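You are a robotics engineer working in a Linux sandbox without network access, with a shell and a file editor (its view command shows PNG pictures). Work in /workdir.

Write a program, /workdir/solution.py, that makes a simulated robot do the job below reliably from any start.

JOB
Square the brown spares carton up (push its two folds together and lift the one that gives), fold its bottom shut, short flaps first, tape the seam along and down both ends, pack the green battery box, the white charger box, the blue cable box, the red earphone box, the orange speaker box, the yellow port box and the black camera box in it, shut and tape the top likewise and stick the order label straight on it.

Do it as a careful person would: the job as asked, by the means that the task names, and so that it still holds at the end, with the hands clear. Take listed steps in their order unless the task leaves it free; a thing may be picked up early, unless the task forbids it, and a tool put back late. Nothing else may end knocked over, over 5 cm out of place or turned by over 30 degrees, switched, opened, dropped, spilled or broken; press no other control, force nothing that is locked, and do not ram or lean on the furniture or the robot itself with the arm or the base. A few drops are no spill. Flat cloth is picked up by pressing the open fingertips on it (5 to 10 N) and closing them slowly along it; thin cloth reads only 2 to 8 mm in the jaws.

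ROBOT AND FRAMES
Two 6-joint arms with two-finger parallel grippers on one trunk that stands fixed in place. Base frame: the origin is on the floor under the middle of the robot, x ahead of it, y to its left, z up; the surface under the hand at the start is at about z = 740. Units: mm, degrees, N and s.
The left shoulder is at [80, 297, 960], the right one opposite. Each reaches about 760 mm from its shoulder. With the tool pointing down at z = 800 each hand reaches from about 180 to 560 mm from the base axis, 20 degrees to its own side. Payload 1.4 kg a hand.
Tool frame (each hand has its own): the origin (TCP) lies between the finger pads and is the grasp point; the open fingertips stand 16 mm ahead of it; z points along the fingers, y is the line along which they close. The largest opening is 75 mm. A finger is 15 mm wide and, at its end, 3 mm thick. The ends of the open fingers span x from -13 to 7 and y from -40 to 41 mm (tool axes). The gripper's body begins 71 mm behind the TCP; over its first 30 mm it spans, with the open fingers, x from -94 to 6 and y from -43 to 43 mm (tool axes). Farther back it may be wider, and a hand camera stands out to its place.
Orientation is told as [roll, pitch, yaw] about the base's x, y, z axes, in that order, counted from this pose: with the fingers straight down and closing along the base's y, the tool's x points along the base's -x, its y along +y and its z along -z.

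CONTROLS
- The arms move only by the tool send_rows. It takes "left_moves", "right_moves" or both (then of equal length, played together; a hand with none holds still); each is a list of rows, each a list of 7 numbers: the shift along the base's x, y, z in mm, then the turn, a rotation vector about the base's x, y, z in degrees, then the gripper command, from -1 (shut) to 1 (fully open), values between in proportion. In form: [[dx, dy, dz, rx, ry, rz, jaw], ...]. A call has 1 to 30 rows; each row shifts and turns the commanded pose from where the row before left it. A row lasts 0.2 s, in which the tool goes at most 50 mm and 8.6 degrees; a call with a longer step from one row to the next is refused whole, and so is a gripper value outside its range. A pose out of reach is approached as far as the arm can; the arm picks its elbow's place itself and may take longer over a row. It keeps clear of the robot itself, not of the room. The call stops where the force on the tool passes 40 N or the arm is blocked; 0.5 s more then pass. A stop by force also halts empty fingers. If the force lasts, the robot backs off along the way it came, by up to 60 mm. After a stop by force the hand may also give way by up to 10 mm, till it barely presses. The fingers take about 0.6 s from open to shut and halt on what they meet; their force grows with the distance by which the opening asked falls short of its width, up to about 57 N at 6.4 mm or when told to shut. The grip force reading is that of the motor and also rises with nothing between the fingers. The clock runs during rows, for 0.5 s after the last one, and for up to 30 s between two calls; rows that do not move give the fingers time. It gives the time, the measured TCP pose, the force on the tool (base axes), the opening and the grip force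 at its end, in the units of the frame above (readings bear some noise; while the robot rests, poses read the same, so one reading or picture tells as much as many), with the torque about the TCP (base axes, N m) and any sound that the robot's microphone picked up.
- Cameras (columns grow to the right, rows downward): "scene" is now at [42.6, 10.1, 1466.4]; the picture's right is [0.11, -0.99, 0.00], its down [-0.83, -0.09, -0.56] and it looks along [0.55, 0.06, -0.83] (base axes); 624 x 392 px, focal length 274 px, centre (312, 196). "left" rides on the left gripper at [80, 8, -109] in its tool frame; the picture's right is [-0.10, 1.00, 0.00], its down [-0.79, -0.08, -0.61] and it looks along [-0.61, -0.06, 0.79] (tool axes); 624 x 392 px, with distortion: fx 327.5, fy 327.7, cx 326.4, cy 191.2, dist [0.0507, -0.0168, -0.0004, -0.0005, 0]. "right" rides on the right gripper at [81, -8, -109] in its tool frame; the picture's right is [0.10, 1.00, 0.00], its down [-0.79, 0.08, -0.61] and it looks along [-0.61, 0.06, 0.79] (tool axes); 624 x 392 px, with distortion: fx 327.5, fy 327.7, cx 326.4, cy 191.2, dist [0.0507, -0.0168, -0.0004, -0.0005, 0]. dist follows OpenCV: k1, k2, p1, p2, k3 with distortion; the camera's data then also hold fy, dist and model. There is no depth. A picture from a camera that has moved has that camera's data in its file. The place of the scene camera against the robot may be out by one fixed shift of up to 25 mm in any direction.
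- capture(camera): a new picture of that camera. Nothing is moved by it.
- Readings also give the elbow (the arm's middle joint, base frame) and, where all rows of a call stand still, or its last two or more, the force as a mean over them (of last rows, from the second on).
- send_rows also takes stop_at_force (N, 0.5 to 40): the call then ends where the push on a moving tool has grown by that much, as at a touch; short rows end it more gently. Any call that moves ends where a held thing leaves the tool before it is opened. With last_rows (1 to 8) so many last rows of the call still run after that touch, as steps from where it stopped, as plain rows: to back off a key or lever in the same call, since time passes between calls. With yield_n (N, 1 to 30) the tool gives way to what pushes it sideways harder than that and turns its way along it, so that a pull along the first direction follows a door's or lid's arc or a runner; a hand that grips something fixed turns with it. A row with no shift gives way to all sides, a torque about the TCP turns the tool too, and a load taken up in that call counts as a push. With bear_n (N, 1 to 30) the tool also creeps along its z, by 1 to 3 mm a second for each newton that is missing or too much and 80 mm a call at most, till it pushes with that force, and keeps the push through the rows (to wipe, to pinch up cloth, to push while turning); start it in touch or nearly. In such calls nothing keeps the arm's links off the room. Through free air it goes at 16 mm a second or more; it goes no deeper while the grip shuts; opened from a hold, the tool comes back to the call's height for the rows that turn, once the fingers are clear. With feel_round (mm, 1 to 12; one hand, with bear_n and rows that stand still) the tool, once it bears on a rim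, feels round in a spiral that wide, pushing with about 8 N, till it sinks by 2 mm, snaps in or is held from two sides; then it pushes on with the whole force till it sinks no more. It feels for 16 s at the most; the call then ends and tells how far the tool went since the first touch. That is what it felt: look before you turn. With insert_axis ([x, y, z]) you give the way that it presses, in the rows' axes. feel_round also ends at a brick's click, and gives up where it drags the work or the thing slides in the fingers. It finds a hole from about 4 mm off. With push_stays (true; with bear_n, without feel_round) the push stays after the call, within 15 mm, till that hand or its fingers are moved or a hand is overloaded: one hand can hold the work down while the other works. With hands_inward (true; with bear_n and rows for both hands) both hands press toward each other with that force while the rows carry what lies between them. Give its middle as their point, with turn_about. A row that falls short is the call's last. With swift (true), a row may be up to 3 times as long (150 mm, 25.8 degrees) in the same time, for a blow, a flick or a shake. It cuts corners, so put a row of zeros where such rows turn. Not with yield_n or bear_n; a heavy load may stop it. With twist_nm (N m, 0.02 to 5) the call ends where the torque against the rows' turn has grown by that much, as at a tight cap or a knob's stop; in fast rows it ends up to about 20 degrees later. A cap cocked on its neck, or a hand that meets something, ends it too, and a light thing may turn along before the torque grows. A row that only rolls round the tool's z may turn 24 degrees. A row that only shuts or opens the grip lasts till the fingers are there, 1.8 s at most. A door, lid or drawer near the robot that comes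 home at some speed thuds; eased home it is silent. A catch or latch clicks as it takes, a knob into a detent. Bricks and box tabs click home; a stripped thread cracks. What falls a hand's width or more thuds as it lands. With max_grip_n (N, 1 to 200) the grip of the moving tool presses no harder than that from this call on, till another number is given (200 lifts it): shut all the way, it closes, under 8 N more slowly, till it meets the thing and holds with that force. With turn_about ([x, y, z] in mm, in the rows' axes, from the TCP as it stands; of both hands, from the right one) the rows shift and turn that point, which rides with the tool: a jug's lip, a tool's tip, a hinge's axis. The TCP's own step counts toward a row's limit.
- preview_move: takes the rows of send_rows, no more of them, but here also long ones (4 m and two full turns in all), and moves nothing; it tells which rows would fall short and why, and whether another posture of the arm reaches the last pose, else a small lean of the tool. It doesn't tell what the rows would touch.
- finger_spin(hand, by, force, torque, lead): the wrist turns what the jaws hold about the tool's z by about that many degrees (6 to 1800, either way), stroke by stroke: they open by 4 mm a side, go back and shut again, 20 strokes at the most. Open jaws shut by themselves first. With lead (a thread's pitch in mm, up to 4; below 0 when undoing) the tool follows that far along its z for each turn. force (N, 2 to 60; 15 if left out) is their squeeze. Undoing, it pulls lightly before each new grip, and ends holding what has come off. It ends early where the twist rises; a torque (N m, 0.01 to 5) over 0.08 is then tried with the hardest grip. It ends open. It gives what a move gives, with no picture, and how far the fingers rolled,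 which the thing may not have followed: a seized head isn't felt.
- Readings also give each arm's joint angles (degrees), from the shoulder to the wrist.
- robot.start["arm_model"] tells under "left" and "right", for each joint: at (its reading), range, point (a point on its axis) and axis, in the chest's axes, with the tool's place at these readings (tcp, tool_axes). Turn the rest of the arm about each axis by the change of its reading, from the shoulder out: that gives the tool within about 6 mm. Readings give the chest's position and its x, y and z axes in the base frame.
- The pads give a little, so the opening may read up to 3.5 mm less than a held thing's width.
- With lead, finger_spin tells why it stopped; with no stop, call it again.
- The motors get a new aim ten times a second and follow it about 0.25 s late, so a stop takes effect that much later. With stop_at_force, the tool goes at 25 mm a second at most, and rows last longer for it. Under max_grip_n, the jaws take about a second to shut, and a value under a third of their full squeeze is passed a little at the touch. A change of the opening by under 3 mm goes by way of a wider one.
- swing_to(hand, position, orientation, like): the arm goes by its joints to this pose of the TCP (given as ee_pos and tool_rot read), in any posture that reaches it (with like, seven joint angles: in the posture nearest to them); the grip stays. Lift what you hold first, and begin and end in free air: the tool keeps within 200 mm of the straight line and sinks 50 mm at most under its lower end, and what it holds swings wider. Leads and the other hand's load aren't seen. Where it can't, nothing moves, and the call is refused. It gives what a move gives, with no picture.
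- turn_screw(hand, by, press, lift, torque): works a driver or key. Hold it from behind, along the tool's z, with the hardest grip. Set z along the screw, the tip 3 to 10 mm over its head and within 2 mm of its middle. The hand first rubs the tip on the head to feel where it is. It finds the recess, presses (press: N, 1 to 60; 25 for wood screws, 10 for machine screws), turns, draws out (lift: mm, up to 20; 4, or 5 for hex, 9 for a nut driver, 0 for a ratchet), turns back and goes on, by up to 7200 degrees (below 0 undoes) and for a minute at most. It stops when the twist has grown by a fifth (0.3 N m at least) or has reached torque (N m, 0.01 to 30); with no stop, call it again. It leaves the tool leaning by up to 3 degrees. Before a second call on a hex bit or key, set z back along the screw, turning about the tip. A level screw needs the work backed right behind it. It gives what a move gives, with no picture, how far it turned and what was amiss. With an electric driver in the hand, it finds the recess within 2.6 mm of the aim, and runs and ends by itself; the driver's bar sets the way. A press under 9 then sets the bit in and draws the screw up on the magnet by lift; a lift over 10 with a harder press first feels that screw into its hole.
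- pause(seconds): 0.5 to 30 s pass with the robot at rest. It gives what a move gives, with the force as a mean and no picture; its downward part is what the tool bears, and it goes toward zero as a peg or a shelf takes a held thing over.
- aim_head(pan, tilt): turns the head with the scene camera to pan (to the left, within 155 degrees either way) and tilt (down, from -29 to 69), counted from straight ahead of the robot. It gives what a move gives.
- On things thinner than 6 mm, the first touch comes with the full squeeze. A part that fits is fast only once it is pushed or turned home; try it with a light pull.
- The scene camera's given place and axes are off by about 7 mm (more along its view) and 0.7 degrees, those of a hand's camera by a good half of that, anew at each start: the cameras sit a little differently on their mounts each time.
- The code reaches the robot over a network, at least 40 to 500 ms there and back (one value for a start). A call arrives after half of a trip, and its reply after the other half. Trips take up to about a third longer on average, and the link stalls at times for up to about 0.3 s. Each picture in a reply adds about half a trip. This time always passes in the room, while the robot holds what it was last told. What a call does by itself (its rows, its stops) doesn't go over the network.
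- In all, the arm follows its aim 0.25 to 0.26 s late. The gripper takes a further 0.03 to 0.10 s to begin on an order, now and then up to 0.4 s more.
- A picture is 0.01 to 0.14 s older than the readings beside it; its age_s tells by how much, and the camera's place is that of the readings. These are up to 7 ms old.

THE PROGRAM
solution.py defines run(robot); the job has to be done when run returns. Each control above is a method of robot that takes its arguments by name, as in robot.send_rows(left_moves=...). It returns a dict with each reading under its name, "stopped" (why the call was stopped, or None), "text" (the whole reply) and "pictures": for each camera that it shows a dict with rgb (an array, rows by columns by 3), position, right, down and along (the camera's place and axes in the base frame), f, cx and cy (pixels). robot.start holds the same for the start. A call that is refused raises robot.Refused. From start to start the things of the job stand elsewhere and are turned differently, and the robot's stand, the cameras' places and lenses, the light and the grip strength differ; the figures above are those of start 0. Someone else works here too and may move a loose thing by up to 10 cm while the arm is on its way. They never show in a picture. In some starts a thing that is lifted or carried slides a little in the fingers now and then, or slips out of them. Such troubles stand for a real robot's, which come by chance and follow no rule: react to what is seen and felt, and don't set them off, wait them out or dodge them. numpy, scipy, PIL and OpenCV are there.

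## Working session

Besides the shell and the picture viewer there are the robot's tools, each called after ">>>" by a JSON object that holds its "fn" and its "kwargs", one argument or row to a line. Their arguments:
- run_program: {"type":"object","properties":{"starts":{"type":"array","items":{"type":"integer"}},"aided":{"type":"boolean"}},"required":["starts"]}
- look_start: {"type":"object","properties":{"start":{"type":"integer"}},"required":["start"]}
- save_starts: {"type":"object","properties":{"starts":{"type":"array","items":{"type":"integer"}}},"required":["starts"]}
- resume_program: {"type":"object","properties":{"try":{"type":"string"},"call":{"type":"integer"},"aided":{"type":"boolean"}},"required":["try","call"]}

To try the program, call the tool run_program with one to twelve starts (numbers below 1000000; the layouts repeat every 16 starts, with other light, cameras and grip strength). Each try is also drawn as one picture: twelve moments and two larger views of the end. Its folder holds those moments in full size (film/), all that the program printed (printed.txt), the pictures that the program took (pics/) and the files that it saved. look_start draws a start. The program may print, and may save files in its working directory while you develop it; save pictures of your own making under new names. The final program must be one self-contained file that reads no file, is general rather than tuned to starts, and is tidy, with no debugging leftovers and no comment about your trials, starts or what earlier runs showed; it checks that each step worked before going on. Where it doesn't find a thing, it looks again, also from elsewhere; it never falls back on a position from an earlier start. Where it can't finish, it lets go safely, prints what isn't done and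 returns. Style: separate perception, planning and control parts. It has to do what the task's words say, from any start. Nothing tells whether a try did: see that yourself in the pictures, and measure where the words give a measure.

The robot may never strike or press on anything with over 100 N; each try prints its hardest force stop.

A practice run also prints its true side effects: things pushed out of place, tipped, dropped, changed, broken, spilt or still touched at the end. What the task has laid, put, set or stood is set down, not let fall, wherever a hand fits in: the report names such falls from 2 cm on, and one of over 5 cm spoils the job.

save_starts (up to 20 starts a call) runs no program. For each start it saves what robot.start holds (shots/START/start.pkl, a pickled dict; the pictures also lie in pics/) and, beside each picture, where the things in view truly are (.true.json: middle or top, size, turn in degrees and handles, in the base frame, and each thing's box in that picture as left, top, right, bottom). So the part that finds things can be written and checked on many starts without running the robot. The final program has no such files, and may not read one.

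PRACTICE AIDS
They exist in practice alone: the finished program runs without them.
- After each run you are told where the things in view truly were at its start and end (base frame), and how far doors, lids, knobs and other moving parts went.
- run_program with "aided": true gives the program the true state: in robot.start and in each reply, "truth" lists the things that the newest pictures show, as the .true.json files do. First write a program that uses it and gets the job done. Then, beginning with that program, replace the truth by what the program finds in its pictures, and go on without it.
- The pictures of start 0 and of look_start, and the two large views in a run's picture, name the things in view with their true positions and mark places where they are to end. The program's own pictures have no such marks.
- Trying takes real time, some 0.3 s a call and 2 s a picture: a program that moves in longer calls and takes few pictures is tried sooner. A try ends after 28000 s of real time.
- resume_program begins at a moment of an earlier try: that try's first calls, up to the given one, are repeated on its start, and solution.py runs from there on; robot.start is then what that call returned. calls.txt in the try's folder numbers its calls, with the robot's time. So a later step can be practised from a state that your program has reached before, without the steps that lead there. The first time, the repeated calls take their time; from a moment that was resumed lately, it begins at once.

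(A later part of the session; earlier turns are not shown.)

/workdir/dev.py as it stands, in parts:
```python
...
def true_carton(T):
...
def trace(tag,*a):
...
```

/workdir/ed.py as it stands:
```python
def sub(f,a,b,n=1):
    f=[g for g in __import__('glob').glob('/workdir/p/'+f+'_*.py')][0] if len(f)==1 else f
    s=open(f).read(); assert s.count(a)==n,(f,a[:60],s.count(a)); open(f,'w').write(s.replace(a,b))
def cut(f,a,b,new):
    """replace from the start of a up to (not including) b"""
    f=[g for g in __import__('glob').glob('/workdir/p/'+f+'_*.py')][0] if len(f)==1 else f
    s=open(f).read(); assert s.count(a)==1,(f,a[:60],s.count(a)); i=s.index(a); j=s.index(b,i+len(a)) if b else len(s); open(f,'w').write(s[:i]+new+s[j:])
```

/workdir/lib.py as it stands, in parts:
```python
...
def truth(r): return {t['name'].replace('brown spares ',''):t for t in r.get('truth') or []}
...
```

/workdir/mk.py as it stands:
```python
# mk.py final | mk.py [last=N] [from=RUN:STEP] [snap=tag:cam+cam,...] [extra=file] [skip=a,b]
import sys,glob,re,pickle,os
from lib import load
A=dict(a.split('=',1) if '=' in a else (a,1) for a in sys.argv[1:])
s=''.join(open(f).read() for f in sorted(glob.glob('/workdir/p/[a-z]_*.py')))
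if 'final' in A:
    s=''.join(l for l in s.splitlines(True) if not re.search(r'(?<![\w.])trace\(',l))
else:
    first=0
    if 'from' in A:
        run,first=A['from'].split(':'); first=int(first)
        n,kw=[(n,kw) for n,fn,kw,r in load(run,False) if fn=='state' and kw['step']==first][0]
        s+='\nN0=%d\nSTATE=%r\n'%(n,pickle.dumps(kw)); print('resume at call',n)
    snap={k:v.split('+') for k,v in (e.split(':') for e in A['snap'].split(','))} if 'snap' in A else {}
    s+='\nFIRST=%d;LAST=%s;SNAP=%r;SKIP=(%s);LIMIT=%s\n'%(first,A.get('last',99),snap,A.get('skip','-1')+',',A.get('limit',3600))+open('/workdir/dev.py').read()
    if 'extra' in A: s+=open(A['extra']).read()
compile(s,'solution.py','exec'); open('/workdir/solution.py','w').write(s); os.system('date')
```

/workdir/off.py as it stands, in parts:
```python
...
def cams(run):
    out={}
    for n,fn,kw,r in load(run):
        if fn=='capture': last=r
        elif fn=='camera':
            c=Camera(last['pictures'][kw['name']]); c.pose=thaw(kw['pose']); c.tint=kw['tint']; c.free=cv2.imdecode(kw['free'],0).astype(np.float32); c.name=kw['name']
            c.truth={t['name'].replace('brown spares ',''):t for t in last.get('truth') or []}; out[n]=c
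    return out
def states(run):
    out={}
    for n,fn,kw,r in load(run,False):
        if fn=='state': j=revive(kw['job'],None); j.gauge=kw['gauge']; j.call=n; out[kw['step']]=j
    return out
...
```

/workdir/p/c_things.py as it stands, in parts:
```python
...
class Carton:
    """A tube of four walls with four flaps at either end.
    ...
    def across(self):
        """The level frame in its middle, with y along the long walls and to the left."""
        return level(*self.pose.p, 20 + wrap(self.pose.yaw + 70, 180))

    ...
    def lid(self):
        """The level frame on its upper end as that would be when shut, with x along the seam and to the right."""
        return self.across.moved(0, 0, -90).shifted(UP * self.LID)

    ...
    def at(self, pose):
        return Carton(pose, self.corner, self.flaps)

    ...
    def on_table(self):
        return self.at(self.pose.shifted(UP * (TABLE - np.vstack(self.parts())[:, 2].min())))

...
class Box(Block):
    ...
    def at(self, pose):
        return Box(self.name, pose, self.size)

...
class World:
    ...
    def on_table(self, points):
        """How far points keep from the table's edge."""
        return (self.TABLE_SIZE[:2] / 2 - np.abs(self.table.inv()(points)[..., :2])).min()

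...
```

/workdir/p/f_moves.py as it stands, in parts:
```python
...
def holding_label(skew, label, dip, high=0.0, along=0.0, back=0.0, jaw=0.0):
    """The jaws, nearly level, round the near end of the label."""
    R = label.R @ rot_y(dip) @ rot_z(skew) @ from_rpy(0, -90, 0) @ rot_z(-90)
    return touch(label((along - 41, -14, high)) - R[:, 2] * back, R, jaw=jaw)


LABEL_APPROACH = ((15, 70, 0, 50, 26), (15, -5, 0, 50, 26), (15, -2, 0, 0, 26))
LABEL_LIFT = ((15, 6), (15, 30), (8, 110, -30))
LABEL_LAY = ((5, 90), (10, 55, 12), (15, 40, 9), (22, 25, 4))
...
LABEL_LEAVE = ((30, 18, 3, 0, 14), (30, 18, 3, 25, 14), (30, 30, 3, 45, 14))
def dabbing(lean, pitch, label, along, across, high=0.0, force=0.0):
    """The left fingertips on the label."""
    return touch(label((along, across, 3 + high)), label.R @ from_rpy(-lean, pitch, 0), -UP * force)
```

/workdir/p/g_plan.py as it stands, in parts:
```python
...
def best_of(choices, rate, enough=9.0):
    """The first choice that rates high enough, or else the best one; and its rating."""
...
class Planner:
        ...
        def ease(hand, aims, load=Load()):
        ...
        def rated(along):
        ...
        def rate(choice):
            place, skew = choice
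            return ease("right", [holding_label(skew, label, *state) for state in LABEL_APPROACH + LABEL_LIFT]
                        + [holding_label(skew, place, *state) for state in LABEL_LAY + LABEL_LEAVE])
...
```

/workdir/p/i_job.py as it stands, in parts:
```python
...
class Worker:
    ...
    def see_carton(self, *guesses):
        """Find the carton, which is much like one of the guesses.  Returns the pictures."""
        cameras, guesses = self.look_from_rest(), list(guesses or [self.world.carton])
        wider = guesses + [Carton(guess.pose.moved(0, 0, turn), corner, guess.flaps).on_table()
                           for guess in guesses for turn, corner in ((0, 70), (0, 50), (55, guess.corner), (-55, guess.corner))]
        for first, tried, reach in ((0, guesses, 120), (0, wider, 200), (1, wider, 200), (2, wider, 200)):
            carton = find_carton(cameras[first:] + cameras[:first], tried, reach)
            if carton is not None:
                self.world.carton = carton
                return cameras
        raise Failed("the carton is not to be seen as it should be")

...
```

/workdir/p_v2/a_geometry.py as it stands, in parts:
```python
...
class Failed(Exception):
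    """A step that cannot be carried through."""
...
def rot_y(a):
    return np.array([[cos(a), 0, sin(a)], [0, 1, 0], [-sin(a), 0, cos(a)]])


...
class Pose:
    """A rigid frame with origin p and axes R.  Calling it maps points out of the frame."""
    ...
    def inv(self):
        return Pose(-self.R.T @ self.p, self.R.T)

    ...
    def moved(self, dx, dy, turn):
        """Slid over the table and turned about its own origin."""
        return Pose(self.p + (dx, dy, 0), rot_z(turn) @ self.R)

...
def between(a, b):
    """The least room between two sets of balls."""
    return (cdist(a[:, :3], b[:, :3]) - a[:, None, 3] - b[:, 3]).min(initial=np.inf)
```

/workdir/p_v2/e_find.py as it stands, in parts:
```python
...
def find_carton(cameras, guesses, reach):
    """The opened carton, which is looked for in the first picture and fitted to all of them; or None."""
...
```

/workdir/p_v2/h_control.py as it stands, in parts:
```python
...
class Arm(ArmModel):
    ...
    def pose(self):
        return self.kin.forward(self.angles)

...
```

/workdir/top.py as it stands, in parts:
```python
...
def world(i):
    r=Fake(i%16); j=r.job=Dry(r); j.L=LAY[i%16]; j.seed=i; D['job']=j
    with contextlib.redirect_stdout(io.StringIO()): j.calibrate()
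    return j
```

```bash
cd /workdir && sed -n '/^def find_carton/,/^def find_gun/p' p/e_find.py | head -70; cat off.py | head -40; ps aux | grep fake | head -3; ls -t /tmp/dry*.txt | head -1
```

```text
def find_carton(cameras, guesses, reach):
    """The opened carton, which is looked for in the first picture and fitted to all of them; or None."""
    maps = [like_card(camera) for camera in cameras]

    def card_covered(carton):
        return sum((camera.silhouette(carton.parts()) * camera.free * (3 * seen - 2)).sum() for camera, seen in zip(cameras, maps))
    likely = sorted((search_carton(cameras[0], maps[0], guess, reach) for guess in guesses), key=lambda found: -found[0])[:3]
    quality, carton = fit_carton(cameras, max((fit_carton(cameras, guess)[1] for _, guess in likely), key=card_covered))
    trace("carton", len(cameras), likely[0][0], quality, carton)
    return carton if quality > 0.35 else None


def has_moved(camera, carton):
    """Whether the carton shows clearly better somewhere else than where it is thought to be."""
    seen = like_card(camera)
    here, (elsewhere, found) = search_carton(camera, seen, carton, 6, [0])[0], search_carton(camera, seen, carton, 120)
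    trace("check", here, elsewhere, found)
    return elsewhere > here + 0.05 and found.pose.gap(carton.pose)[0] > 15


def fit_carton(cameras, carton):
    """Refine the carton's place, its corner and the flaps that stand up.  Returns how well it fits, and the carton."""
    standing, upper = carton.stands, carton.flaps[carton.upper]

    def varied(x):
        other = Carton(carton.pose.moved(*x[:3]), max(carton.corner + x[3], Carton.FLAT), carton.flaps)
        rise = Carton.WIDE / 2 * (sin(other.corner) - sin(carton.corner))
        return other.folded(*(upper + x[4:] * (upper < 60))) if standing else other.at(other.pose.shifted(UP * rise))
    x, quality = fit(cameras, like_card, lambda x: varied(x).parts(), (15, 15, 8, 10, 4, 4, 4, 4)[:8 if standing else 4], (14, 10, 7, 4, 3))
    return quality, varied(x)


def find_table(camera, ground):
    def parts(table):
        return [World.top(table).corners]
    seen = np.maximum(cv2.medianBlur(like_table(camera), 5), camera.silhouette(flat_parts(ground)))
    _, table = search(camera, np.maximum(seen, 0.3), parts, level(*ground.p + (130, -90, 0)), 150, [0], 10)
    x, _ = fit([camera], like_table, lambda x: parts(table.moved(*x)), (30, 30, 1), (20, 12, 8, 4, 3))
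    return table.moved(*x)


def find_board(camera, table):
    """The foot of the leaflet's board.  Only what shows against the table tells it from the wall."""
    def parts(board):
        return [World.leaflet(board, 110).corners]
    paper = like_paper(camera) * camera.silhouette([World.top(table).corners])
    seen = np.maximum(paper, np.minimum(filled(camera, paper, 130), like_card(camera)))
    _, board = search(camera, seen, parts, table.moved(60, 0, 0), 160, range(-21, 22, 3), 6)
    x, _ = fit([camera], lambda _: seen, lambda x: parts(board.moved(*x)), (40, 15, 5), (24, 12, 6, 3))
    return board.moved(*x)


def find_gun(cameras, near, reach, turns):
# offline access to logged runs: cams(run) -> {call: Camera(.name,.truth)}, states(run) -> {step:(call,job)}
from plib import *
import plib
FIRST=0;LAST=99;SNAP={};SKIP=();LIMIT=1e9
_s=open('/workdir/dev.py').read().replace('def trace(','def trace_dev(').replace('Worker.look=look','')
exec(_s,plib.__dict__)
from plib import *
def cams(run):
    out={}
    for n,fn,kw,r in load(run):
        if fn=='capture': last=r
        elif fn=='camera':
            c=Camera(last['pictures'][kw['name']]); c.pose=thaw(kw['pose']); c.tint=kw['tint']; c.free=cv2.imdecode(kw['free'],0).astype(np.float32); c.name=kw['name']
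            c.truth={t['name'].replace('brown spares ',''):t for t in last.get('truth') or []}; out[n]=c
    return out
def states(run):
    out={}
    for n,fn,kw,r in load(run,False):
        if fn=='state': j=revive(kw['job'],None); j.gauge=kw['gauge']; j.call=n; out[kw['step']]=j
    return out
def wall(cam,lid,end,sc=3):
    Y,Z=np.meshgrid(np.arange(-95,95,1/sc)*end,np.arange(10,-115,-1/sc))
    im=sample(cam.rgb,cam.project(lid(np.dstack([np.full_like(Y,end*123.5),Y,Z])))); im=np.ascontiguousarray((255*(im/255)**.7).astype(np.uint8))
    for z in range(0,-105,-10): r=(10-z)*sc; cv2.line(im,(60*sc,r),(65*sc,r),(0,255,255),1); cv2.putText(im,str(-z),(50*sc,r+4),0,.4,(0,0,255),1)
    cv2.line(im,(95*sc,0),(95*sc,20),(0,255,255),1)
    return im
def lidview(cam,lid,sc=2):
    X,Y=np.meshgrid(np.arange(-140,140,1/sc),np.arange(95,-95,-1/sc))
    im=sample(cam.rgb,cam.project(lid(np.dstack([X,Y,0*X])))); return np.ascontiguousarray((255*(im/255)**.7).astype(np.uint8))
agent    13269  0.0  0.0   4320  2656 ?        S    02:50   0:00 grep fake
/tmp/dry79.txt
```

```bash
cd /workdir && sed -n '/^def search_carton/,/^def find_carton/p' p/e_find.py; cat > w36.py <<'E'
from off import *
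import time
C=cams('64_52'); job=states('64_52')[4]; c=job.world.carton
g=c.at(c.across@Pose(R=rot_y(90))@c.across.inv()@c.pose).on_table(); g=g.at(g.pose.moved(0,0,18))
for n in (101,110,121):
    cs=[C[n+i] for i in range(3)]; t=true_carton({k:v for x in cs for k,v in x.truth.items()})
    for name,W in (('old',((0, 70), (0, 50), (55, 90), (-55, 90))),('new',list(itertools.product((0,45,-45,90),(90,50,65,118))))):
        t0=time.time(); f=find_carton(cs,[g]+[Carton(g.pose.moved(0,0,a),b,g.flaps).on_table() for a,b in W],200)
        print(n,name,round(time.time()-t0,1),f and (round(f.across.yaw),round(f.corner)),round(t.across.yaw),round(t.corner))
E
OMP_NUM_THREADS=1 timeout 500 python3 w36.py; grep -n "failed\|choose" /tmp/dry55.txt | sed -n '1,60p' | grep -B4 -m1 failed | cut -c1-160; grep "work" /tmp/dry55.txt
```

```text
def search_carton(camera, seen, carton, reach, turns=range(-30, 31, 6)):
    parts = [carton.pose.inv()(part) for part in carton.parts()]
    score, pose = search(camera, seen, lambda pose: [pose(part) for part in parts], carton.pose, reach, turns, 6)
    return score, carton.at(pose)


def find_carton(cameras, guesses, reach):
101 old 0.4 (23, 62) 22 62
101 new 0.6 (23, 62) 22 62
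110 old 0.4 (52, 62) 52 62
110 new 0.6 (52, 62) 52 62
121 old 0.4 (90, 63) 90 63
121 new 0.6 (90, 63) 90 63
#24 94s work [501,-20,740] -32 12
#24 94s == 2 clear the place of work (real 111 cpu 104)
```

```bash
cd /workdir && cat > e1.py <<'E'
from ed import *
cut('i','        wider = guesses + [Carton(','        for first, tried, reach in','''        wider = [Carton(guess.pose.moved(0, 0, turn), corner, guess.flaps).on_table() for guess in guesses
                 for turn in (0, 45, -45, 90) for corner in (guess.corner, 50, 65, 118)[:4 if guess.flaps.max() < 60 else 1]]
''')
E
PYTHONPATH=. python3 e1.py; grep -n -A12 "== 5" /tmp/dry55.txt | cut -c1-160; grep -E " box |shifting" /tmp/dry55.txt | cut -c1-100 | head -20; cat fake.py | head -70
```

```text
67:#106 299s == 5 fold the short flaps of the bottom (real 114 cpu 107)
68-#106 299s choose left folding_short (12) 14
69-#106 299s choose right folding_short (12) 15
70-#108 307s overbent L(miss[1,-2,1] F[-0.2  2.9 -1.6] w1.0) R(miss[1,2,1] F[-0.1 -2.8 -1.6] w1.0)
71-#111 326s == 6 turn the bottom's seam to the gun (real 114 cpu 107)
72-#111 326s choose left gripping_flap (-1 -40) -21
73-Stopped at step 7, as the left hand has no room for its move.
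74-#111 326s == 7 shut and tape the bottom (real 114 cpu 107)
75-#111 326s == 8 stand the carton upright (real 114 cpu 107)
76-#111 326s == 9 draw the carton near (real 114 cpu 107)
77-#111 326s == 10 pack the green box (real 114 cpu 107)
78-#111 326s == 11 pack the blue box (real 114 cpu 107)
79-#111 326s == 12 pack the yellow box (real 114 cpu 107)
#24 94s shifting whi386,106(?)
#25 98s box (1.00 whi386,106(?))
#37 121s box (1.00 whi391,-611(?))
#37 121s shifting yel480,-433(?)
#38 124s box (1.00 yel480,-433(?))
#50 144s box (1.00 yel528,-589(?))
#50 144s shifting ora669,118(?)
#51 149s box (1.00 ora669,118(?))
#63 170s box (1.00 ora678,176(?))
#63 170s shifting bla747,13(?)
#64 174s box (1.00 bla747,13(?))
#69 185s box (1.00 bla609,73(?))
#69 185s shifting bla609,73(?)
#70 191s box (1.00 bla609,73(?))
#82 212s box (1.00 bla472,263(?))
#111 326s == 10 pack the green box (real 114 cpu 107)
#111 326s == 11 pack the blue box (real 114 cpu 107)
#111 326s == 12 pack the yellow box (real 114 cpu 107)
#111 326s == 13 pack the red box (real 114 cpu 107)
#111 326s == 14 pack the white box (real 114 cpu 107)
# dry run with a kinematic fake robot and perfect perception: fake.py layouts [grep pattern]
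import sys,io,re,contextlib,os
exec(open('/workdir/plib.py').read())
FIRST=0;LAST=99;SNAP={};SKIP=();LIMIT=1e5
exec(open('/workdir/dev.py').read())
LAY=pickle.load(open('/workdir/layouts.pkl','rb'))
class Fake:
    Refused=RuntimeError
    def __init__(s,i): s.start=shot(i); s.t=0; s.job=None; s.grip={h:0 for h in HANDS}; s.w={h:75 for h in HANDS}; s.pics=0
    def reply(s):
        r=dict(stopped=None,text='',heard='rip'); D['n']+=1; D['time']=s.t
        for h,a in s.job.arms.items():
            q=a.wanted+slack(a.wanted,a.lead); P=a.nominal.forward(q)
            r.update({h+'_joint angles':np.insert(q,2,0),h+'_ee_pos':P.p,h+'_tool_rot':Rotation.from_matrix(P.R@TOOL_DOWN).as_euler('xyz',degrees=True),h+'_gripper_width':max(s.w[h],s.grip[h])})
        return r
    def send_rows(s,**k):
        for h in HANDS:
            if h+'_moves' in k: n=len(k[h+'_moves']); s.w[h]=(k[h+'_moves'][-1][6]+1)*37.5
        s.t+=n*.2+.8; return s.reply()
    def pause(s,seconds): s.t+=seconds; return s.reply()
class Pic:
    def without(s,*a): return s
def find_carton(c,g,r): return g[0]
def find_box(c,b,r): return 1.0,b
def find_packed(c,l,b,o): return 1.0,b
def find_gun(c,g,*a): return g
def find_label(c,l,*a): return l
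def tape_share(*a): return 1.0
def has_moved(*a): return False
def find_board(c,t): return D['job'].world.board
_play=Rig.play
def play(self,tracks,**o):
    worst=(99,);lim=(99,)
    for k in range(0,len(list(tracks.values())[0]),2):
        B={}
        for h,a in self.arms.items():
            aim=tracks[h][k] if h in tracks else a.aim; q=a.kin.inverse(aim.pose)
            if q is None: return _play(self,tracks,**o)
            q=q+a.give(q,aim); B[h]=a.balls(q,aim.jaw)
            if h in tracks: lim=min(lim,(a.kin.margin(q),h,fmt(q)),(Solids(World().room()).clearance(B[h]),h,'body'))
        worst=min(worst,(between(*B.values()),k))
    if worst[0]<5.5: say('WARN arms %.0f'%worst[0])
    if lim[0]<0: say('WARN limit %.0f %s %s'%lim)
    _play(self,tracks,**o)
Rig.play=play
class Dry(Job):
    def look(s,name): s.rig.robot.pics+=1; return Pic()
    def calibrate(s):
        L=s.L; T=L['T']; W=s.world; c=T['carton']; s.rest()
        R=np.random.default_rng(s.seed); k=float(s.seed>=16); g=np.r_[R.normal(size=2)*7*k,0]
        n=lambda P,d,a:P.shifted(g).moved(*R.normal(size=3)*(d,d,a)*k)
        for a in s.arms.values(): a.correct(Errors(R.normal(size=15)*Errors.SPREAD*.85*k))
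        W.carton=Carton.lying(n(level(*c['centre'][:2],740,c['yaw']+90),1,.3),2.2); W.table=n(level(*L['table']),3,.3); W.board=n(level(*L['board']),5,1)
        for h in HANDS:
            V=s.planner.calibration_views(h); trace('views',len(V))
            for v in V: s.go_alone(h,v)
        W.gun=n(level(*W.table.p+(-125,-270,29)-g,4),4,2); l=T['order label']; W.feeder=n(level(*l['centre'],l['yaw']+90),3,1)
        W.boxes={m.split()[0]:Box(m.split()[0],n(level(*t['centre'],t['yaw']+90),3,2)) for m,t in T.items() if m.split()[0] in Box.SIZES and m.endswith('box')}
        if s.seed>=48:
            for _ in range(200):
                b=list(W.boxes.values())[R.integers(7)]; b=b.at(b.pose.moved(*(rot_z(R.uniform(0,360))[:2,0]*R.uniform(50,100)),R.normal()*15))
                if Solids(W.obstacles('table',b.name)).clearance(b.balls)>6 and W.on_table(b.corners)>10 and min(np.linalg.norm(b.pose.p-a.kin.base) for a in s.arms.values())<770: W.boxes[b.name]=b; trace('moved',b); break
    seek_gun=seek_label=lambda s:s.rest()
    def seek_boxes(s,n): list(s.look_round())
    def take(s,hand,way,width,*a): s.rig.robot.grip[hand]=width[0]; Job.take(s,hand,way,width,*a)
    def put(s,hand,way): Job.put(s,hand,way); s.rig.robot.grip[hand]=1
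    def slide(s,h,m,a,b,*x,**k):
        Job.slide(s,h,m,a,b,*x,**k)
        if abs(a[2]-746)<.1: s.world.carton=s.world.carton.at(s.world.carton.pose.shifted(b-a))
    def attempt(s,step): step()
```

```bash
cd /workdir && cat /tmp/dry[0-9]*.txt | grep -E " choose " | awk '{r=$NF; k=$4" "$5; n[k]++; if(r<4){l[k]++}; if(r<2){m[k]++}} END{for(k in n)print k,n[k],l[k]+0,m[k]+0}'; for i in $(seq 16 79); do grep -H -E " choose .*gripping" /tmp/dry$i.txt | awk '$NF<7' ; done | cut -c1-100 | head; for i in $(seq 16 79); do grep -H -E " (work|squaring) " /tmp/dry$i.txt | grep -v == | awk '$NF<2' ; done | cut -c1-100 | head -20;  OMP_NUM_THREADS=1 timeout 300 python3 fake.py 55:56 'WARN|failed|gripping'
```

```text
left dabbing 203 0 0
left viewing 1547 0 0
left gripping_flap 490 7 5
left sliding 88 0 0
right folding_short 411 0 0
right pinching 825 8 6
left folding_long 406 0 0
right folding_long 406 0 0
left pinching 825 0 0
right viewing 1594 0 0
left folding_short 411 0 0
/tmp/dry23.txt:#79 259s choose left gripping_flap (-1 -40) 6
/tmp/dry39.txt:#79 262s choose left gripping_flap (-1 -40) 3
/tmp/dry55.txt:#111 326s choose left gripping_flap (-1 -40) -21
/tmp/dry71.txt:#79 260s choose left gripping_flap (-1 -40) 6
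55(7) 6:choose left gripping_flap (-87 -52) 37 | 9:choose left gripping_flap (-87 -20) 12 | 18:choose left gripping_flap (-87 -40) 40 | 20:Stopped at step 21, as the left hand has no room for its move.
```

```bash
cd /workdir && grep -A6 "== 20" /tmp/dry55.txt | cut -c1-160; sed -n '/def label_moves/,/def work_zones/p' p/g_plan.py; for i in 7 23 39 71 12 28; do grep -H -E "dabbing|label" /tmp/dry$i.txt | grep -v "==\|miss" | cut -c1-120; done;  grep -H -E " choose right pinching" /tmp/dry{?,[1-7]?}.txt | awk '$NF<4' | cut -c1-140
```

```text
#396 1061s == 20 stick the label on (real 7 cpu 7)
#396 1061s choose right viewing (0 -35 -14 360) 10
#397 1066s label [25,-42,0] 30 18
#397 1066s choose left dabbing (25 -50) -3
Stopped at step 21, as the left hand has no room for its move.
#397 1066s == 21 put the tape gun back (real 7 cpu 7)
#399 1073s over R(miss[0,0,0] F[-0. -0.  0.] w48.0)
    def label_moves(self, lid):
        """Where the label goes in the lid's frame, how the right hand holds it and how the left presses it."""
        label, ease = self.world.feeder, self.judge(touched=["feeder", "carton"])

        def rate(choice):
            place, skew = choice
            return ease("right", [holding_label(skew, label, *state) for state in LABEL_APPROACH + LABEL_LIFT]
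                        + [holding_label(skew, place, *state) for state in LABEL_LAY + LABEL_LEAVE])
        places = [lid @ Pose((along, -42, 0)) for along in (25, 45, 0)]
        (place, skew), rating = best_of(itertools.product(places, (30, 38, 45, 22)), rate)
        trace("label", lid.inv()(place.p), skew, rating)
        if rating < 0:
            raise Failed("the label cannot be brought to the carton")
        laying = np.vstack([self.arms["right"].outline(holding_label(skew, place, *state)) for state in LABEL_LAY[-1:] + LABEL_LEAVE])

        def beside(hand, aims):
            return min(ease(hand, aims), between(self.arms[hand].outline(aims[0]), laying) - 3)
        spots = [(place, 42, 0), (place, 45, 60, 60), (place, 45, -25), (place, -45, -25)]
        dab = self.choose("left", dabbing, [(35, -25), (35, -40), (45, -32), (45, -45), (25, -50)], spots, beside)
        return lid.inv() @ place, partial(holding_label, skew), dab

    # ---- the boxes

    @staticmethod
    def work_zones(work):
/tmp/dry7.txt:#392 1053s label [25,-42,0] 30 18
/tmp/dry7.txt:#392 1053s choose left dabbing (35 -40) 9
/tmp/dry7.txt:The order is packed, taped and labelled.
/tmp/dry23.txt:#383 1031s label [25,-42,0] 30 18
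/tmp/dry23.txt:#383 1031s choose left dabbing (35 -40) 11
/tmp/dry23.txt:The order is packed, taped and labelled.
/tmp/dry39.txt:#384 1038s label [25,-42,0] 30 18
/tmp/dry39.txt:#384 1038s choose left dabbing (35 -40) 4
/tmp/dry39.txt:The order is packed, taped and labelled.
/tmp/dry71.txt:#383 1033s label [25,-42,0] 30 18
/tmp/dry71.txt:#383 1033s choose left dabbing (35 -40) 6
/tmp/dry71.txt:The order is packed, taped and labelled.
/tmp/dry12.txt:#351 969s label [25,-42,0] 22 12
/tmp/dry12.txt:#351 969s choose left dabbing (35 -25) 26
/tmp/dry12.txt:The order is packed, taped and labelled.
/tmp/dry28.txt:#350 960s label [25,-42,0] 22 12
/tmp/dry28.txt:#350 960s choose left dabbing (35 -25) 29
/tmp/dry28.txt:The order is packed, taped and labelled.
/tmp/dry4.txt:#66 211s choose right pinching ((0 (-28 0 0) 240 -0.04) 24 -40 10) 3
/tmp/dry20.txt:#66 217s choose right pinching ((0 (-28 0 0) 240 -0.04) 24 -40 10) 0.56
/tmp/dry36.txt:#66 208s choose right pinching ((0 (-28 0 0) 240 -0.04) 24 -40 10) -1.53
/tmp/dry52.txt:#53 178s choose right pinching ((0 (-28 0 0) 240 -0.04) 24 -40 15) -1.31
```

```bash
cd /workdir && cat > e1.py <<'E'
from ed import *
cut('g','''        def rate(choice):
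            place, skew = choice''','    # ---- the boxes','''        def rated(along, skew):
            place = lid @ Pose((along, -42, 0))
            laying = [holding_label(skew, place, *state) for state in LABEL_LAY + LABEL_LEAVE]
            right = ease("right", [holding_label(skew, label, *state) for state in LABEL_APPROACH + LABEL_LIFT] + laying)
            outline = np.vstack([self.arms["right"].outline(aim) for aim in laying[len(LABEL_LAY) - 1:]])

            def beside(posture):
                aims = [dabbing(*posture, place, *spot) for spot in ((42, 0), (45, 60, 60), (45, -25), (-45, -25))]
                return min(ease("left", aims), between(self.arms["left"].outline(aims[0]), outline) - 3)
            posture, left = best_of([(35, -25), (35, -40), (45, -32), (45, -45), (25, -50), (45, -20), (55, -30)], beside)
            return (lid.inv() @ place, partial(holding_label, skew), partial(dabbing, *posture)), min(left, right)
        (moves, _), rating = best_of(itertools.starmap(rated, itertools.product((25, 45, 0), (30, 38, 45, 22))), lambda plan: plan[1])
        trace("label", moves[0].p, moves[1].args, moves[2].args, rating)
        if rating < 0:
            raise Failed("the label cannot be brought to the carton")
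        return moves

''')
E
PYTHONPATH=. python3 e1.py;  for i in 39 55 71; do OMP_NUM_THREADS=1 timeout 300 python3 fake.py $i:$((i+1)) 'WARN|failed|label \['; done; python3 mk.py limit=2400
```

```text
39(7) 20:label [0,-42,0] (30) (35 -40) 14
55(7) 20:label [0,-42,0] (30) (35 -40) 14
71(7) 20:label [0,-42,0] (30) (35 -40) 14
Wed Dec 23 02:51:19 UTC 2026
```

>>> {"fn": "run_program", "kwargs": {
  "starts": [60,61,62,63,64,65,66,67,68,69,70,71],
  "aided": true
}}

```text
start 60: the program ran to its end; ended at 1128 s after 560 calls; force stops 0; side effects: none; picture: runs/070_start60/film.png
truly, at the start (base frame, mm): brown spares carton middle [411.0, -13.0, 742.0], turned -88.0 degrees; green battery box middle [467.0, 193.0, 749.0], turned -117.0 degrees; brown spares carton inside top [367.0, -15.0, 828.0], turned -88.0 degrees; white charger box middle [581.0, 145.0, 757.0], turned 12.0 degrees; blue cable box middle [591.0, 327.0, 752.0], turned -174.0 degrees; red earphone box middle [292.0, 251.0, 754.0], turned -63.0 degrees; orange speaker box middle [272.0, 159.0, 753.0], turned -174.0 degrees; yellow port box middle [288.0, -342.0, 750.0], turned -72.0 degrees; black camera box middle [381.0, 210.0, 751.0], turned -159.0 degrees; order label middle [641.0, -430.0, 815.0], turned -135.0 degrees; brown spares carton left bottom flap middle [320.0, 19.0, 749.0], turned to 0.0 degrees (shut 90.0, open 0.0); brown spares carton left wall middle [410.0, 22.0, 749.0], turned to 2.0 degrees (shut 90.0, open 0.0); brown spares carton front bottom flap middle [318.0, -16.0, 742.0], turned to 0.0 degrees (shut 90.0, open 0.0); brown spares carton back bottom flap middle [324.0, -186.0, 752.0], turned to 0.0 degrees (shut 90.0, open 0.0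); brown spares carton left top flap middle [500.0, 26.0, 749.0], turned to 0.0 degrees (shut 90.0, open 0.0); brown spares carton back wall middle [418.0, -183.0, 752.0], turned to 178.0 degrees (shut 90.0, open 0.0)
truly, at the end (base frame, mm): brown spares carton middle [466.0, 57.0, 792.0], turned -28.0 degrees; order label middle [424.0, -70.0, 845.0], turned -118.0 degrees; brown spares carton back top flap middle [408.0, -60.0, 843.0], turned to 90.2 degrees (shut 90.0, open 0.0); brown spares carton back wall middle [388.0, -98.0, 792.0], turned to 91.4 degrees (shut 90.0, open 0.0); brown spares carton left top flap middle [358.0, 17.0, 839.0], turned to 90.0 degrees (shut 90.0, open 0.0); red tape gun middle [399.0, -411.0, 769.0], turned 5.0 degrees; brown spares carton left wall middle [319.0, 36.0, 792.0], turned to 88.6 degrees (shut 90.0, open 0.0); brown spares carton front top flap middle [446.0, 19.0, 843.0], turned to 90.2 degrees (shut 90.0, open 0.0); brown spares carton right top flap middle [496.0, -58.0, 839.0], turned to 90.0 degrees (shut 90.0, open 0.0)
truly, parts that move: brown spares carton left bottom flap turns from 90 (shut) to 0 (open) degrees: 0 at the start, 0 to 146.4 on the way, 89.7 at the end; brown spares carton left wall turns from 90 (shut) to 0 (open) degrees: 2 at the start, 2 to 135 on the way, 88.6 at the end; brown spares carton front bottom flap turns from 90 (shut) to 0 (open) degrees: 0 at the start, -0.4 to 90.3 on the way, 90 at the end; brown spares carton back bottom flap turns from 90 (shut) to 0 (open) degrees: 0 at the start, 0 to 90.3 on the way, 90 at the end; brown spares carton left top flap turns from 90 (shut) to 0 (open) degrees: 0 at the start, -1.9 to 145.9 on the way, 90 at the end; brown spares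 carton back wall turns from 90 (shut) to 0 (open) degrees: 178 at the start, 45 to 178 on the way, 91.4 at the end; brown spares carton back top flap turns from 90 (shut) to 0 (open) degrees: 0 at the start, -0.9 to 90.3 on the way, 90.2 at the end; brown spares carton front top flap turns from 90 (shut) to 0 (open) degrees: 0 at the start, 0 to 90.3 on the way, 90.2 at the end
Drawing back, as the tape has not taken on the carton.
The order is packed, taped and labelled.
#560 1128s end real 959 cpu 16

start 61: the program ran to its end; ended at 970 s after 457 calls; force stops 0; side effects: none; picture: runs/070_start61/film.png
truly, at the start (base frame, mm): brown spares carton middle [485.0, -22.0, 742.0], turned -97.0 degrees; green battery box middle [647.0, 178.0, 749.0], turned -165.0 degrees; brown spares carton inside top [441.0, -17.0, 828.0], turned -97.0 degrees; white charger box middle [418.0, 159.0, 757.0], turned -19.0 degrees; blue cable box middle [641.0, -160.0, 752.0], turned 147.0 degrees; red earphone box middle [543.0, 206.0, 754.0], turned 25.0 degrees; orange speaker box middle [556.0, 314.0, 753.0], turned 155.0 degrees; yellow port box middle [393.0, -358.0, 750.0], turned -76.0 degrees; black camera box middle [362.0, 262.0, 751.0], turned -11.0 degrees; order label middle [749.0, -395.0, 815.0], turned -138.0 degrees; brown spares carton back bottom flap middle [372.0, -180.0, 752.0], turned to 0.0 degrees (shut 90.0, open 0.0); brown spares carton back wall middle [465.0, -191.0, 752.0], turned to 178.0 degrees (shut 90.0, open 0.0); brown spares carton front bottom flap middle [392.0, -11.0, 742.0], turned to 0.0 degrees (shut 90.0, open 0.0); brown spares carton back top flap middle [558.0, -202.0, 752.0], turned to 0.0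 degrees (shut 90.0, open 0.0); brown spares carton left bottom flap middle [400.0, 23.0, 749.0], turned to 0.0 degrees (shut 90.0, open 0.0); brown spares carton left wall middle [489.0, 13.0, 749.0], turned to 2.0 degrees (shut 90.0, open 0.0)
truly, at the end (base frame, mm): brown spares carton middle [476.0, 54.0, 792.0], turned -29.0 degrees; order label middle [432.0, -74.0, 845.0], turned -121.0 degrees; brown spares carton back top flap middle [417.0, -62.0, 843.0], turned to 90.3 degrees (shut 90.0, open 0.0); brown spares carton back wall middle [396.0, -99.0, 792.0], turned to 91.4 degrees (shut 90.0, open 0.0); brown spares carton left top flap middle [368.0, 16.0, 839.0], turned to 90.0 degrees (shut 90.0, open 0.0); brown spares carton left wall middle [329.0, 36.0, 792.0], turned to 88.6 degrees (shut 90.0, open 0.0); brown spares carton front top flap middle [455.0, 17.0, 843.0], turned to 90.2 degrees (shut 90.0, open 0.0); brown spares carton right top flap middle [504.0, -61.0, 839.0], turned to 90.1 degrees (shut 90.0, open 0.0); red tape gun middle [499.0, -408.0, 769.0], turned 4.0 degrees
truly, parts that move: brown spares carton back bottom flap turns from 90 (shut) to 0 (open) degrees: 0 at the start, -1.4 to 90.3 on the way, 90 at the end; brown spares carton back wall turns from 90 (shut) to 0 (open) degrees: 178 at the start, 45 to 178 on the way, 91.4 at the end; brown spares carton front bottom flap turns from 90 (shut) to 0 (open) degrees: 0 at the start, -0.9 to 90.3 on the way, 90 at the end; brown spares carton back top flap turns from 90 (shut) to 0 (open) degrees: 0 at the start, -1.3 to 90.3 on the way, 90.3 at the end; brown spares carton left bottom flap turns from 90 (shut) to 0 (open) degrees: 0 at the start, 0 to 150.7 on the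 way, 89.7 at the end; brown spares carton left wall turns from 90 (shut) to 0 (open) degrees: 2 at the start, 2 to 135 on the way, 88.6 at the end; brown spares carton left top flap turns from 90 (shut) to 0 (open) degrees: 0 at the start, 0 to 141.3 on the way, 90 at the end; brown spares carton front top flap turns from 90 (shut) to 0 (open) degrees: 0 at the start, 0 to 90.3 on the way, 90.2 at the end
The order is packed, taped and labelled.
#457 970s end real 843 cpu 13

start 62: the program ran to its end; ended at 1068 s after 506 calls; force stops 0; side effects: none; picture: runs/070_start62/film.png
truly, at the start (base frame, mm): brown spares carton middle [384.0, 27.0, 742.0], turned -89.0 degrees; green battery box middle [382.0, 243.0, 749.0], turned -172.0 degrees; brown spares carton inside top [339.0, 26.0, 828.0], turned -89.0 degrees; white charger box middle [529.0, 246.0, 757.0], turned -84.0 degrees; blue cable box middle [591.0, 34.0, 752.0], turned 92.0 degrees; red earphone box middle [274.0, 233.0, 754.0], turned -178.0 degrees; orange speaker box middle [591.0, 138.0, 753.0], turned 133.0 degrees; yellow port box middle [309.0, -320.0, 750.0], turned -91.0 degrees; black camera box middle [527.0, 343.0, 751.0], turned 163.0 degrees; order label middle [663.0, -357.0, 815.0], turned -122.0 degrees; brown spares carton back bottom flap middle [294.0, -145.0, 752.0], turned to 0.0 degrees (shut 90.0, open 0.0); brown spares carton front bottom flap middle [290.0, 25.0, 742.0], turned to 0.0 degrees (shut 90.0, open 0.0); brown spares carton back wall middle [387.0, -143.0, 752.0], turned to 178.0 degrees (shut 90.0, open 0.0); brown spares carton left bottom flap middle [293.0, 60.0, 749.0], turned to 0.0 degrees (shut 90.0, open 0.0);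 brown spares carton left wall middle [383.0, 62.0, 749.0], turned to 2.0 degrees (shut 90.0, open 0.0); brown spares carton back top flap middle [481.0, -141.0, 752.0], turned to 0.0 degrees (shut 90.0, open 0.0)
truly, at the end (base frame, mm): brown spares carton middle [455.0, 64.0, 792.0], turned -28.0 degrees; order label middle [412.0, -64.0, 845.0], turned -118.0 degrees; brown spares carton back top flap middle [397.0, -53.0, 843.0], turned to 90.2 degrees (shut 90.0, open 0.0); red tape gun middle [399.0, -355.0, 769.0], turned 6.0 degrees; brown spares carton back wall middle [377.0, -92.0, 792.0], turned to 91.3 degrees (shut 90.0, open 0.0); brown spares carton left top flap middle [347.0, 23.0, 839.0], turned to 90.0 degrees (shut 90.0, open 0.0); brown spares carton left wall middle [308.0, 43.0, 792.0], turned to 88.7 degrees (shut 90.0, open 0.0); brown spares carton front top flap middle [435.0, 26.0, 843.0], turned to 90.2 degrees (shut 90.0, open 0.0); brown spares carton right top flap middle [485.0, -51.0, 839.0], turned to 90.0 degrees (shut 90.0, open 0.0)
truly, parts that move: brown spares carton back bottom flap turns from 90 (shut) to 0 (open) degrees: 0 at the start, 0 to 90.3 on the way, 90 at the end; brown spares carton front bottom flap turns from 90 (shut) to 0 (open) degrees: 0 at the start, -0.4 to 90.3 on the way, 90 at the end; brown spares carton back wall turns from 90 (shut) to 0 (open) degrees: 178 at the start, 45 to 178 on the way, 91.3 at the end; brown spares carton left bottom flap turns from 90 (shut) to 0 (open) degrees: 0 at the start, 0 to 144.9 on the way, 89.7 at the end; brown spares carton left wall turns from 90 (shut) to 0 (open) degrees: 2 at the start, 2 to 135 on the way, 88.7 at the end; brown spares carton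 back top flap turns from 90 (shut) to 0 (open) degrees: 0 at the start, -1.7 to 90.3 on the way, 90.2 at the end; brown spares carton left top flap turns from 90 (shut) to 0 (open) degrees: 0 at the start, -1.5 to 145.9 on the way, 90 at the end; brown spares carton front top flap turns from 90 (shut) to 0 (open) degrees: 0 at the start, 0 to 90.3 on the way, 90.2 at the end
Drawing back, as the fingers have slipped off the carton's folds.
The order is packed, taped and labelled.
#506 1067s end real 921 cpu 15

start 63: the program ran to its end; ended at 1079 s after 491 calls; force stops 0; side effects: none; picture: runs/070_start63/film.png
truly, at the start (base frame, mm): brown spares carton middle [442.0, 14.0, 742.0], turned -76.0 degrees; green battery box middle [480.0, 229.0, 749.0], turned -152.0 degrees; brown spares carton inside top [398.0, 3.0, 828.0], turned -76.0 degrees; white charger box middle [363.0, 198.0, 757.0], turned -40.0 degrees; blue cable box middle [599.0, 231.0, 752.0], turned -86.0 degrees; red earphone box middle [333.0, 285.0, 754.0], turned -99.0 degrees; orange speaker box middle [536.0, 362.0, 753.0], turned -75.0 degrees; yellow port box middle [345.0, -327.0, 750.0], turned -100.0 degrees; black camera box middle [421.0, 325.0, 751.0], turned 45.0 degrees; brown spares carton front bottom flap middle [351.0, -9.0, 742.0], turned to 0.0 degrees (shut 90.0, open 0.0); brown spares carton left bottom flap middle [346.0, 26.0, 749.0], turned to 0.0 degrees (shut 90.0, open 0.0); brown spares carton back bottom flap middle [393.0, -174.0, 752.0], turned to 0.0 degrees (shut 90.0, open 0.0); brown spares carton left wall middle [433.0, 48.0, 749.0], turned to 2.0 degrees (shut 90.0, open 0.0); open hand-over box middle [560.0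, 550.0, 782.0], turned 0.0 degrees; brown spares carton back wall middle [484.0, -151.0, 752.0], turned to 178.0 degrees (shut 90.0, open 0.0); brown spares carton left top flap middle [520.0, 70.0, 749.0], turned to 0.0 degrees (shut 90.0, open 0.0)
truly, at the end (base frame, mm): brown spares carton middle [459.0, 62.0, 792.0], turned -27.0 degrees; order label middle [421.0, -70.0, 845.0], turned -118.0 degrees; brown spares carton back top flap middle [402.0, -56.0, 843.0], turned to 90.2 degrees (shut 90.0, open 0.0); brown spares carton left top flap middle [351.0, 20.0, 839.0], turned to 90.0 degrees (shut 90.0, open 0.0); brown spares carton back wall middle [383.0, -94.0, 792.0], turned to 91.0 degrees (shut 90.0, open 0.0); red tape gun middle [449.0, -358.0, 769.0], turned 5.0 degrees; brown spares carton left wall middle [312.0, 39.0, 792.0], turned to 89.0 degrees (shut 90.0, open 0.0); brown spares carton front top flap middle [439.0, 24.0, 843.0], turned to 90.2 degrees (shut 90.0, open 0.0); brown spares carton right top flap middle [491.0, -52.0, 839.0], turned to 90.0 degrees (shut 90.0, open 0.0)
truly, parts that move: brown spares carton front bottom flap turns from 90 (shut) to 0 (open) degrees: 0 at the start, -0.3 to 90.3 on the way, 90 at the end; brown spares carton left bottom flap turns from 90 (shut) to 0 (open) degrees: 0 at the start, 0 to 148 on the way, 89.7 at the end; brown spares carton back bottom flap turns from 90 (shut) to 0 (open) degrees: 0 at the start, 0 to 90.3 on the way, 90 at the end; brown spares carton left wall turns from 90 (shut) to 0 (open) degrees: 2 at the start, 2 to 135 on the way, 89 at the end; brown spares carton back wall turns from 90 (shut) to 0 (open) degrees: 178 at the start, 45 to 178 on the way, 91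 at the end; brown spares carton left top flap turns from 90 (shut) to 0 (open) degrees: 0 at the start, -2.5 to 145.9 on the way, 90 at the end; brown spares carton front top flap turns from 90 (shut) to 0 (open) degrees: 0 at the start, 0 to 90.3 on the way, 90.2 at the end; brown spares carton back top flap turns from 90 (shut) to 0 (open) degrees: 0 at the start, -1.6 to 90.3 on the way, 90.2 at the end
Drawing back, as the fingers have slipped off the carton's folds.
#170 374s !! stopped in row 7 (right hand): the held thing left the tool; the commanded pose is now the measured one
Drawing back, as stopped in row 7 (right hand): the held thing left the tool; the commanded pose is now the measured one.
The order is packed, taped and labelled.
#491 1079s end real 931 cpu 16

start 64: the program ran to its end; ended at 1140 s after 542 calls; force stops 0; side effects: none; picture: runs/070_start64/film.png
truly, at the start (base frame, mm): brown spares carton middle [473.0, 75.0, 742.0], turned -93.0 degrees; green battery box middle [448.0, 280.0, 749.0], turned 18.0 degrees; brown spares carton inside top [428.0, 78.0, 828.0], turned -93.0 degrees; white charger box middle [670.0, 267.0, 757.0], turned -80.0 degrees; blue cable box middle [664.0, 361.0, 752.0], turned 154.0 degrees; red earphone box middle [353.0, 334.0, 754.0], turned -74.0 degrees; orange speaker box middle [561.0, 253.0, 753.0], turned -110.0 degrees; yellow port box middle [396.0, -295.0, 750.0], turned -60.0 degrees; black camera box middle [667.0, 99.0, 751.0], turned -27.0 degrees; order label middle [728.0, -385.0, 815.0], turned -133.0 degrees; brown spares carton back bottom flap middle [370.0, -89.0, 752.0], turned to 0.0 degrees (shut 90.0, open 0.0); brown spares carton front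 bottom flap middle [379.0, 80.0, 742.0], turned to 0.0 degrees (shut 90.0, open 0.0); brown spares carton left bottom flap middle [385.0, 115.0, 749.0], turned to 0.0 degrees (shut 90.0, open 0.0); brown spares carton back wall middle [464.0, -94.0, 752.0], turned to 178.0 degrees (shut 90.0, open 0.0); brown spares carton left wall middle [475.0, 111.0, 749.0], turned to 2.0 degrees (shut 90.0, open 0.0); brown spares carton back top flap middle [558.0, -99.0, 752.0], turned to 0.0 degrees (shut 90.0, open 0.0)
truly, at the end (base frame, mm): brown spares carton middle [481.0, 49.0, 792.0], turned -31.0 degrees; order label middle [431.0, -73.0, 845.0], turned -122.0 degrees; brown spares carton back top flap middle [415.0, -64.0, 843.0], turned to 90.2 degrees (shut 90.0, open 0.0); brown spares carton back wall middle [392.0, -100.0, 792.0], turned to 91.0 degrees (shut 90.0, open 0.0); brown spares carton left top flap middle [370.0, 16.0, 839.0], turned to 90.0 degrees (shut 90.0, open 0.0); brown spares carton left wall middle [332.0, 38.0, 792.0], turned to 89.0 degrees (shut 90.0, open 0.0); brown spares carton right top flap middle [503.0, -67.0, 839.0], turned to 90.0 degrees (shut 90.0, open 0.0); brown spares carton front top flap middle [458.0, 12.0, 843.0], turned to 90.2 degrees (shut 90.0, open 0.0); red tape gun middle [496.0, -354.0, 769.0], turned 4.0 degrees
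truly, parts that move: brown spares carton back bottom flap turns from 90 (shut) to 0 (open) degrees: 0 at the start, -1.5 to 90.3 on the way, 90 at the end; brown spares carton front bottom flap turns from 90 (shut) to 0 (open) degrees: 0 at the start, -1.5 to 90.3 on the way, 90 at the end; brown spares carton left bottom flap turns from 90 (shut) to 0 (open) degrees: 0 at the start, 0 to 145.4 on the way, 89.7 at the end; brown spares carton back wall turns from 90 (shut) to 0 (open) degrees: 178 at the start, 45 to 178 on the way, 91 at the end; brown spares carton left wall turns from 90 (shut) to 0 (open) degrees: 2 at the start, 2 to 135 on the way, 89 at the end; brown spares carton back top flap turns from 90 (shut) to 0 (open) degrees: 0 at the start, -1 to 90.3 on the way, 90.2 at the end; brown spares carton left top flap turns from 90 (shut) to 0 (open) degrees: 0 at the start, -2.8 to 145.8 on the way, 90 at the end; brown spares carton front top flap turns from 90 (shut) to 0 (open) degrees: 0 at the start, 0 to 90.3 on the way, 90.2 at the end
#196 435s !! stopped in row 6 (left hand): the arm was blocked (hand on something outside); the commanded pose is now the measured one
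Drawing back, as stopped in row 6 (left hand): the arm was blocked (hand on something outside); the commanded pose is now the measured one.
#423 892s !! stopped in row 2 (right hand): the held thing left the tool; the commanded pose is now the measured one
Drawing back, as stopped in row 2 (right hand): the held thing left the tool; the commanded pose is now the measured one.
The order is packed, taped and labelled.
#542 1139s end real 941 cpu 15

start 65: the program ran to its end; ended at 1076 s after 544 calls; force stops 1, the hardest at 44 N; side effects: none; picture: runs/070_start65/film.png
truly, at the start (base frame, mm): brown spares carton middle [481.0, -13.0, 742.0], turned -78.0 degrees; green battery box middle [421.0, 178.0, 749.0], turned -148.0 degrees; brown spares carton inside top [437.0, -22.0, 828.0], turned -78.0 degrees; white charger box middle [668.0, 93.0, 757.0], turned -106.0 degrees; blue cable box middle [521.0, 216.0, 752.0], turned -36.0 degrees; red earphone box middle [330.0, 151.0, 754.0], turned 172.0 degrees; orange speaker box middle [680.0, 304.0, 753.0], turned 73.0 degrees; yellow port box middle [378.0, -378.0, 750.0], turned -55.0 degrees; black camera box middle [624.0, 223.0, 751.0], turned -133.0 degrees; order label middle [728.0, -431.0, 815.0], turned -120.0 degrees; brown spares carton back bottom flap middle [425.0, -199.0, 752.0], turned to 0.0 degrees (shut 90.0, open 0.0); brown spares carton front bottom flap middle [389.0, -33.0, 742.0], turned to 0.0 degrees (shut 90.0, open 0.0); brown spares carton left bottom flap middle [385.0, 3.0, 749.0], turned to 0.0 degrees (shut 90.0, open 0.0); brown spares carton back wall middle [517.0, -179.0, 752.0], turned to 178.0 degrees (shut 90.0, open 0.0); brown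 spares carton left wall middle [473.0, 22.0, 749.0], turned to 2.0 degrees (shut 90.0, open 0.0); brown spares carton back top flap middle [608.0, -159.0, 752.0], turned to 0.0 degrees (shut 90.0, open 0.0)
truly, at the end (base frame, mm): brown spares carton middle [479.0, 57.0, 792.0], turned -30.0 degrees; order label middle [430.0, -62.0, 845.0], turned -119.0 degrees; brown spares carton back top flap middle [416.0, -58.0, 843.0], turned to 90.2 degrees (shut 90.0, open 0.0); brown spares carton left top flap middle [369.0, 22.0, 839.0], turned to 89.9 degrees (shut 90.0, open 0.0); brown spares carton back wall middle [394.0, -95.0, 792.0], turned to 91.4 degrees (shut 90.0, open 0.0); brown spares carton left wall middle [331.0, 43.0, 792.0], turned to 88.6 degrees (shut 90.0, open 0.0); brown spares carton front top flap middle [457.0, 20.0, 843.0], turned to 90.2 degrees (shut 90.0, open 0.0); brown spares carton right top flap middle [504.0, -60.0, 839.0], turned to 89.9 degrees (shut 90.0, open 0.0); red tape gun middle [498.0, -410.0, 769.0], turned 6.0 degrees
truly, parts that move: brown spares carton back bottom flap turns from 90 (shut) to 0 (open) degrees: 0 at the start, 0 to 90.3 on the way, 90 at the end; brown spares carton front bottom flap turns from 90 (shut) to 0 (open) degrees: 0 at the start, -0.5 to 90.3 on the way, 90 at the end; brown spares carton left bottom flap turns from 90 (shut) to 0 (open) degrees: 0 at the start, 0 to 148.6 on the way, 89.7 at the end; brown spares carton back wall turns from 90 (shut) to 0 (open) degrees: 178 at the start, 45 to 178 on the way, 91.4 at the end; brown spares carton left wall turns from 90 (shut) to 0 (open) degrees: 2 at the start, 2 to 135 on the way, 88.6 at the end; brown spares carton back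 top flap turns from 90 (shut) to 0 (open) degrees: 0 at the start, -1 to 90.3 on the way, 90.2 at the end; brown spares carton left top flap turns from 90 (shut) to 0 (open) degrees: 0 at the start, -1.5 to 145.9 on the way, 89.9 at the end; brown spares carton front top flap turns from 90 (shut) to 0 (open) degrees: 0 at the start, 0 to 90.3 on the way, 90.2 at the end
#417 817s !! stopped in row 21 (left hand): the force on the tool passed its limit at 44 N (the readings are from after the stop); the commanded pose is now the measured one
Drawing back, as stopped in row 21 (left hand): the force on the tool passed its limit at 44 N (the readings are from after the stop); the commanded pose is now the measured one.
The order is packed, taped and labelled.
#544 1075s end real 896 cpu 15

start 66: the program ran to its end; ended at 1074 s after 521 calls; force stops 1, the hardest at 40 N; side effects: none; picture: runs/070_start66/film.png
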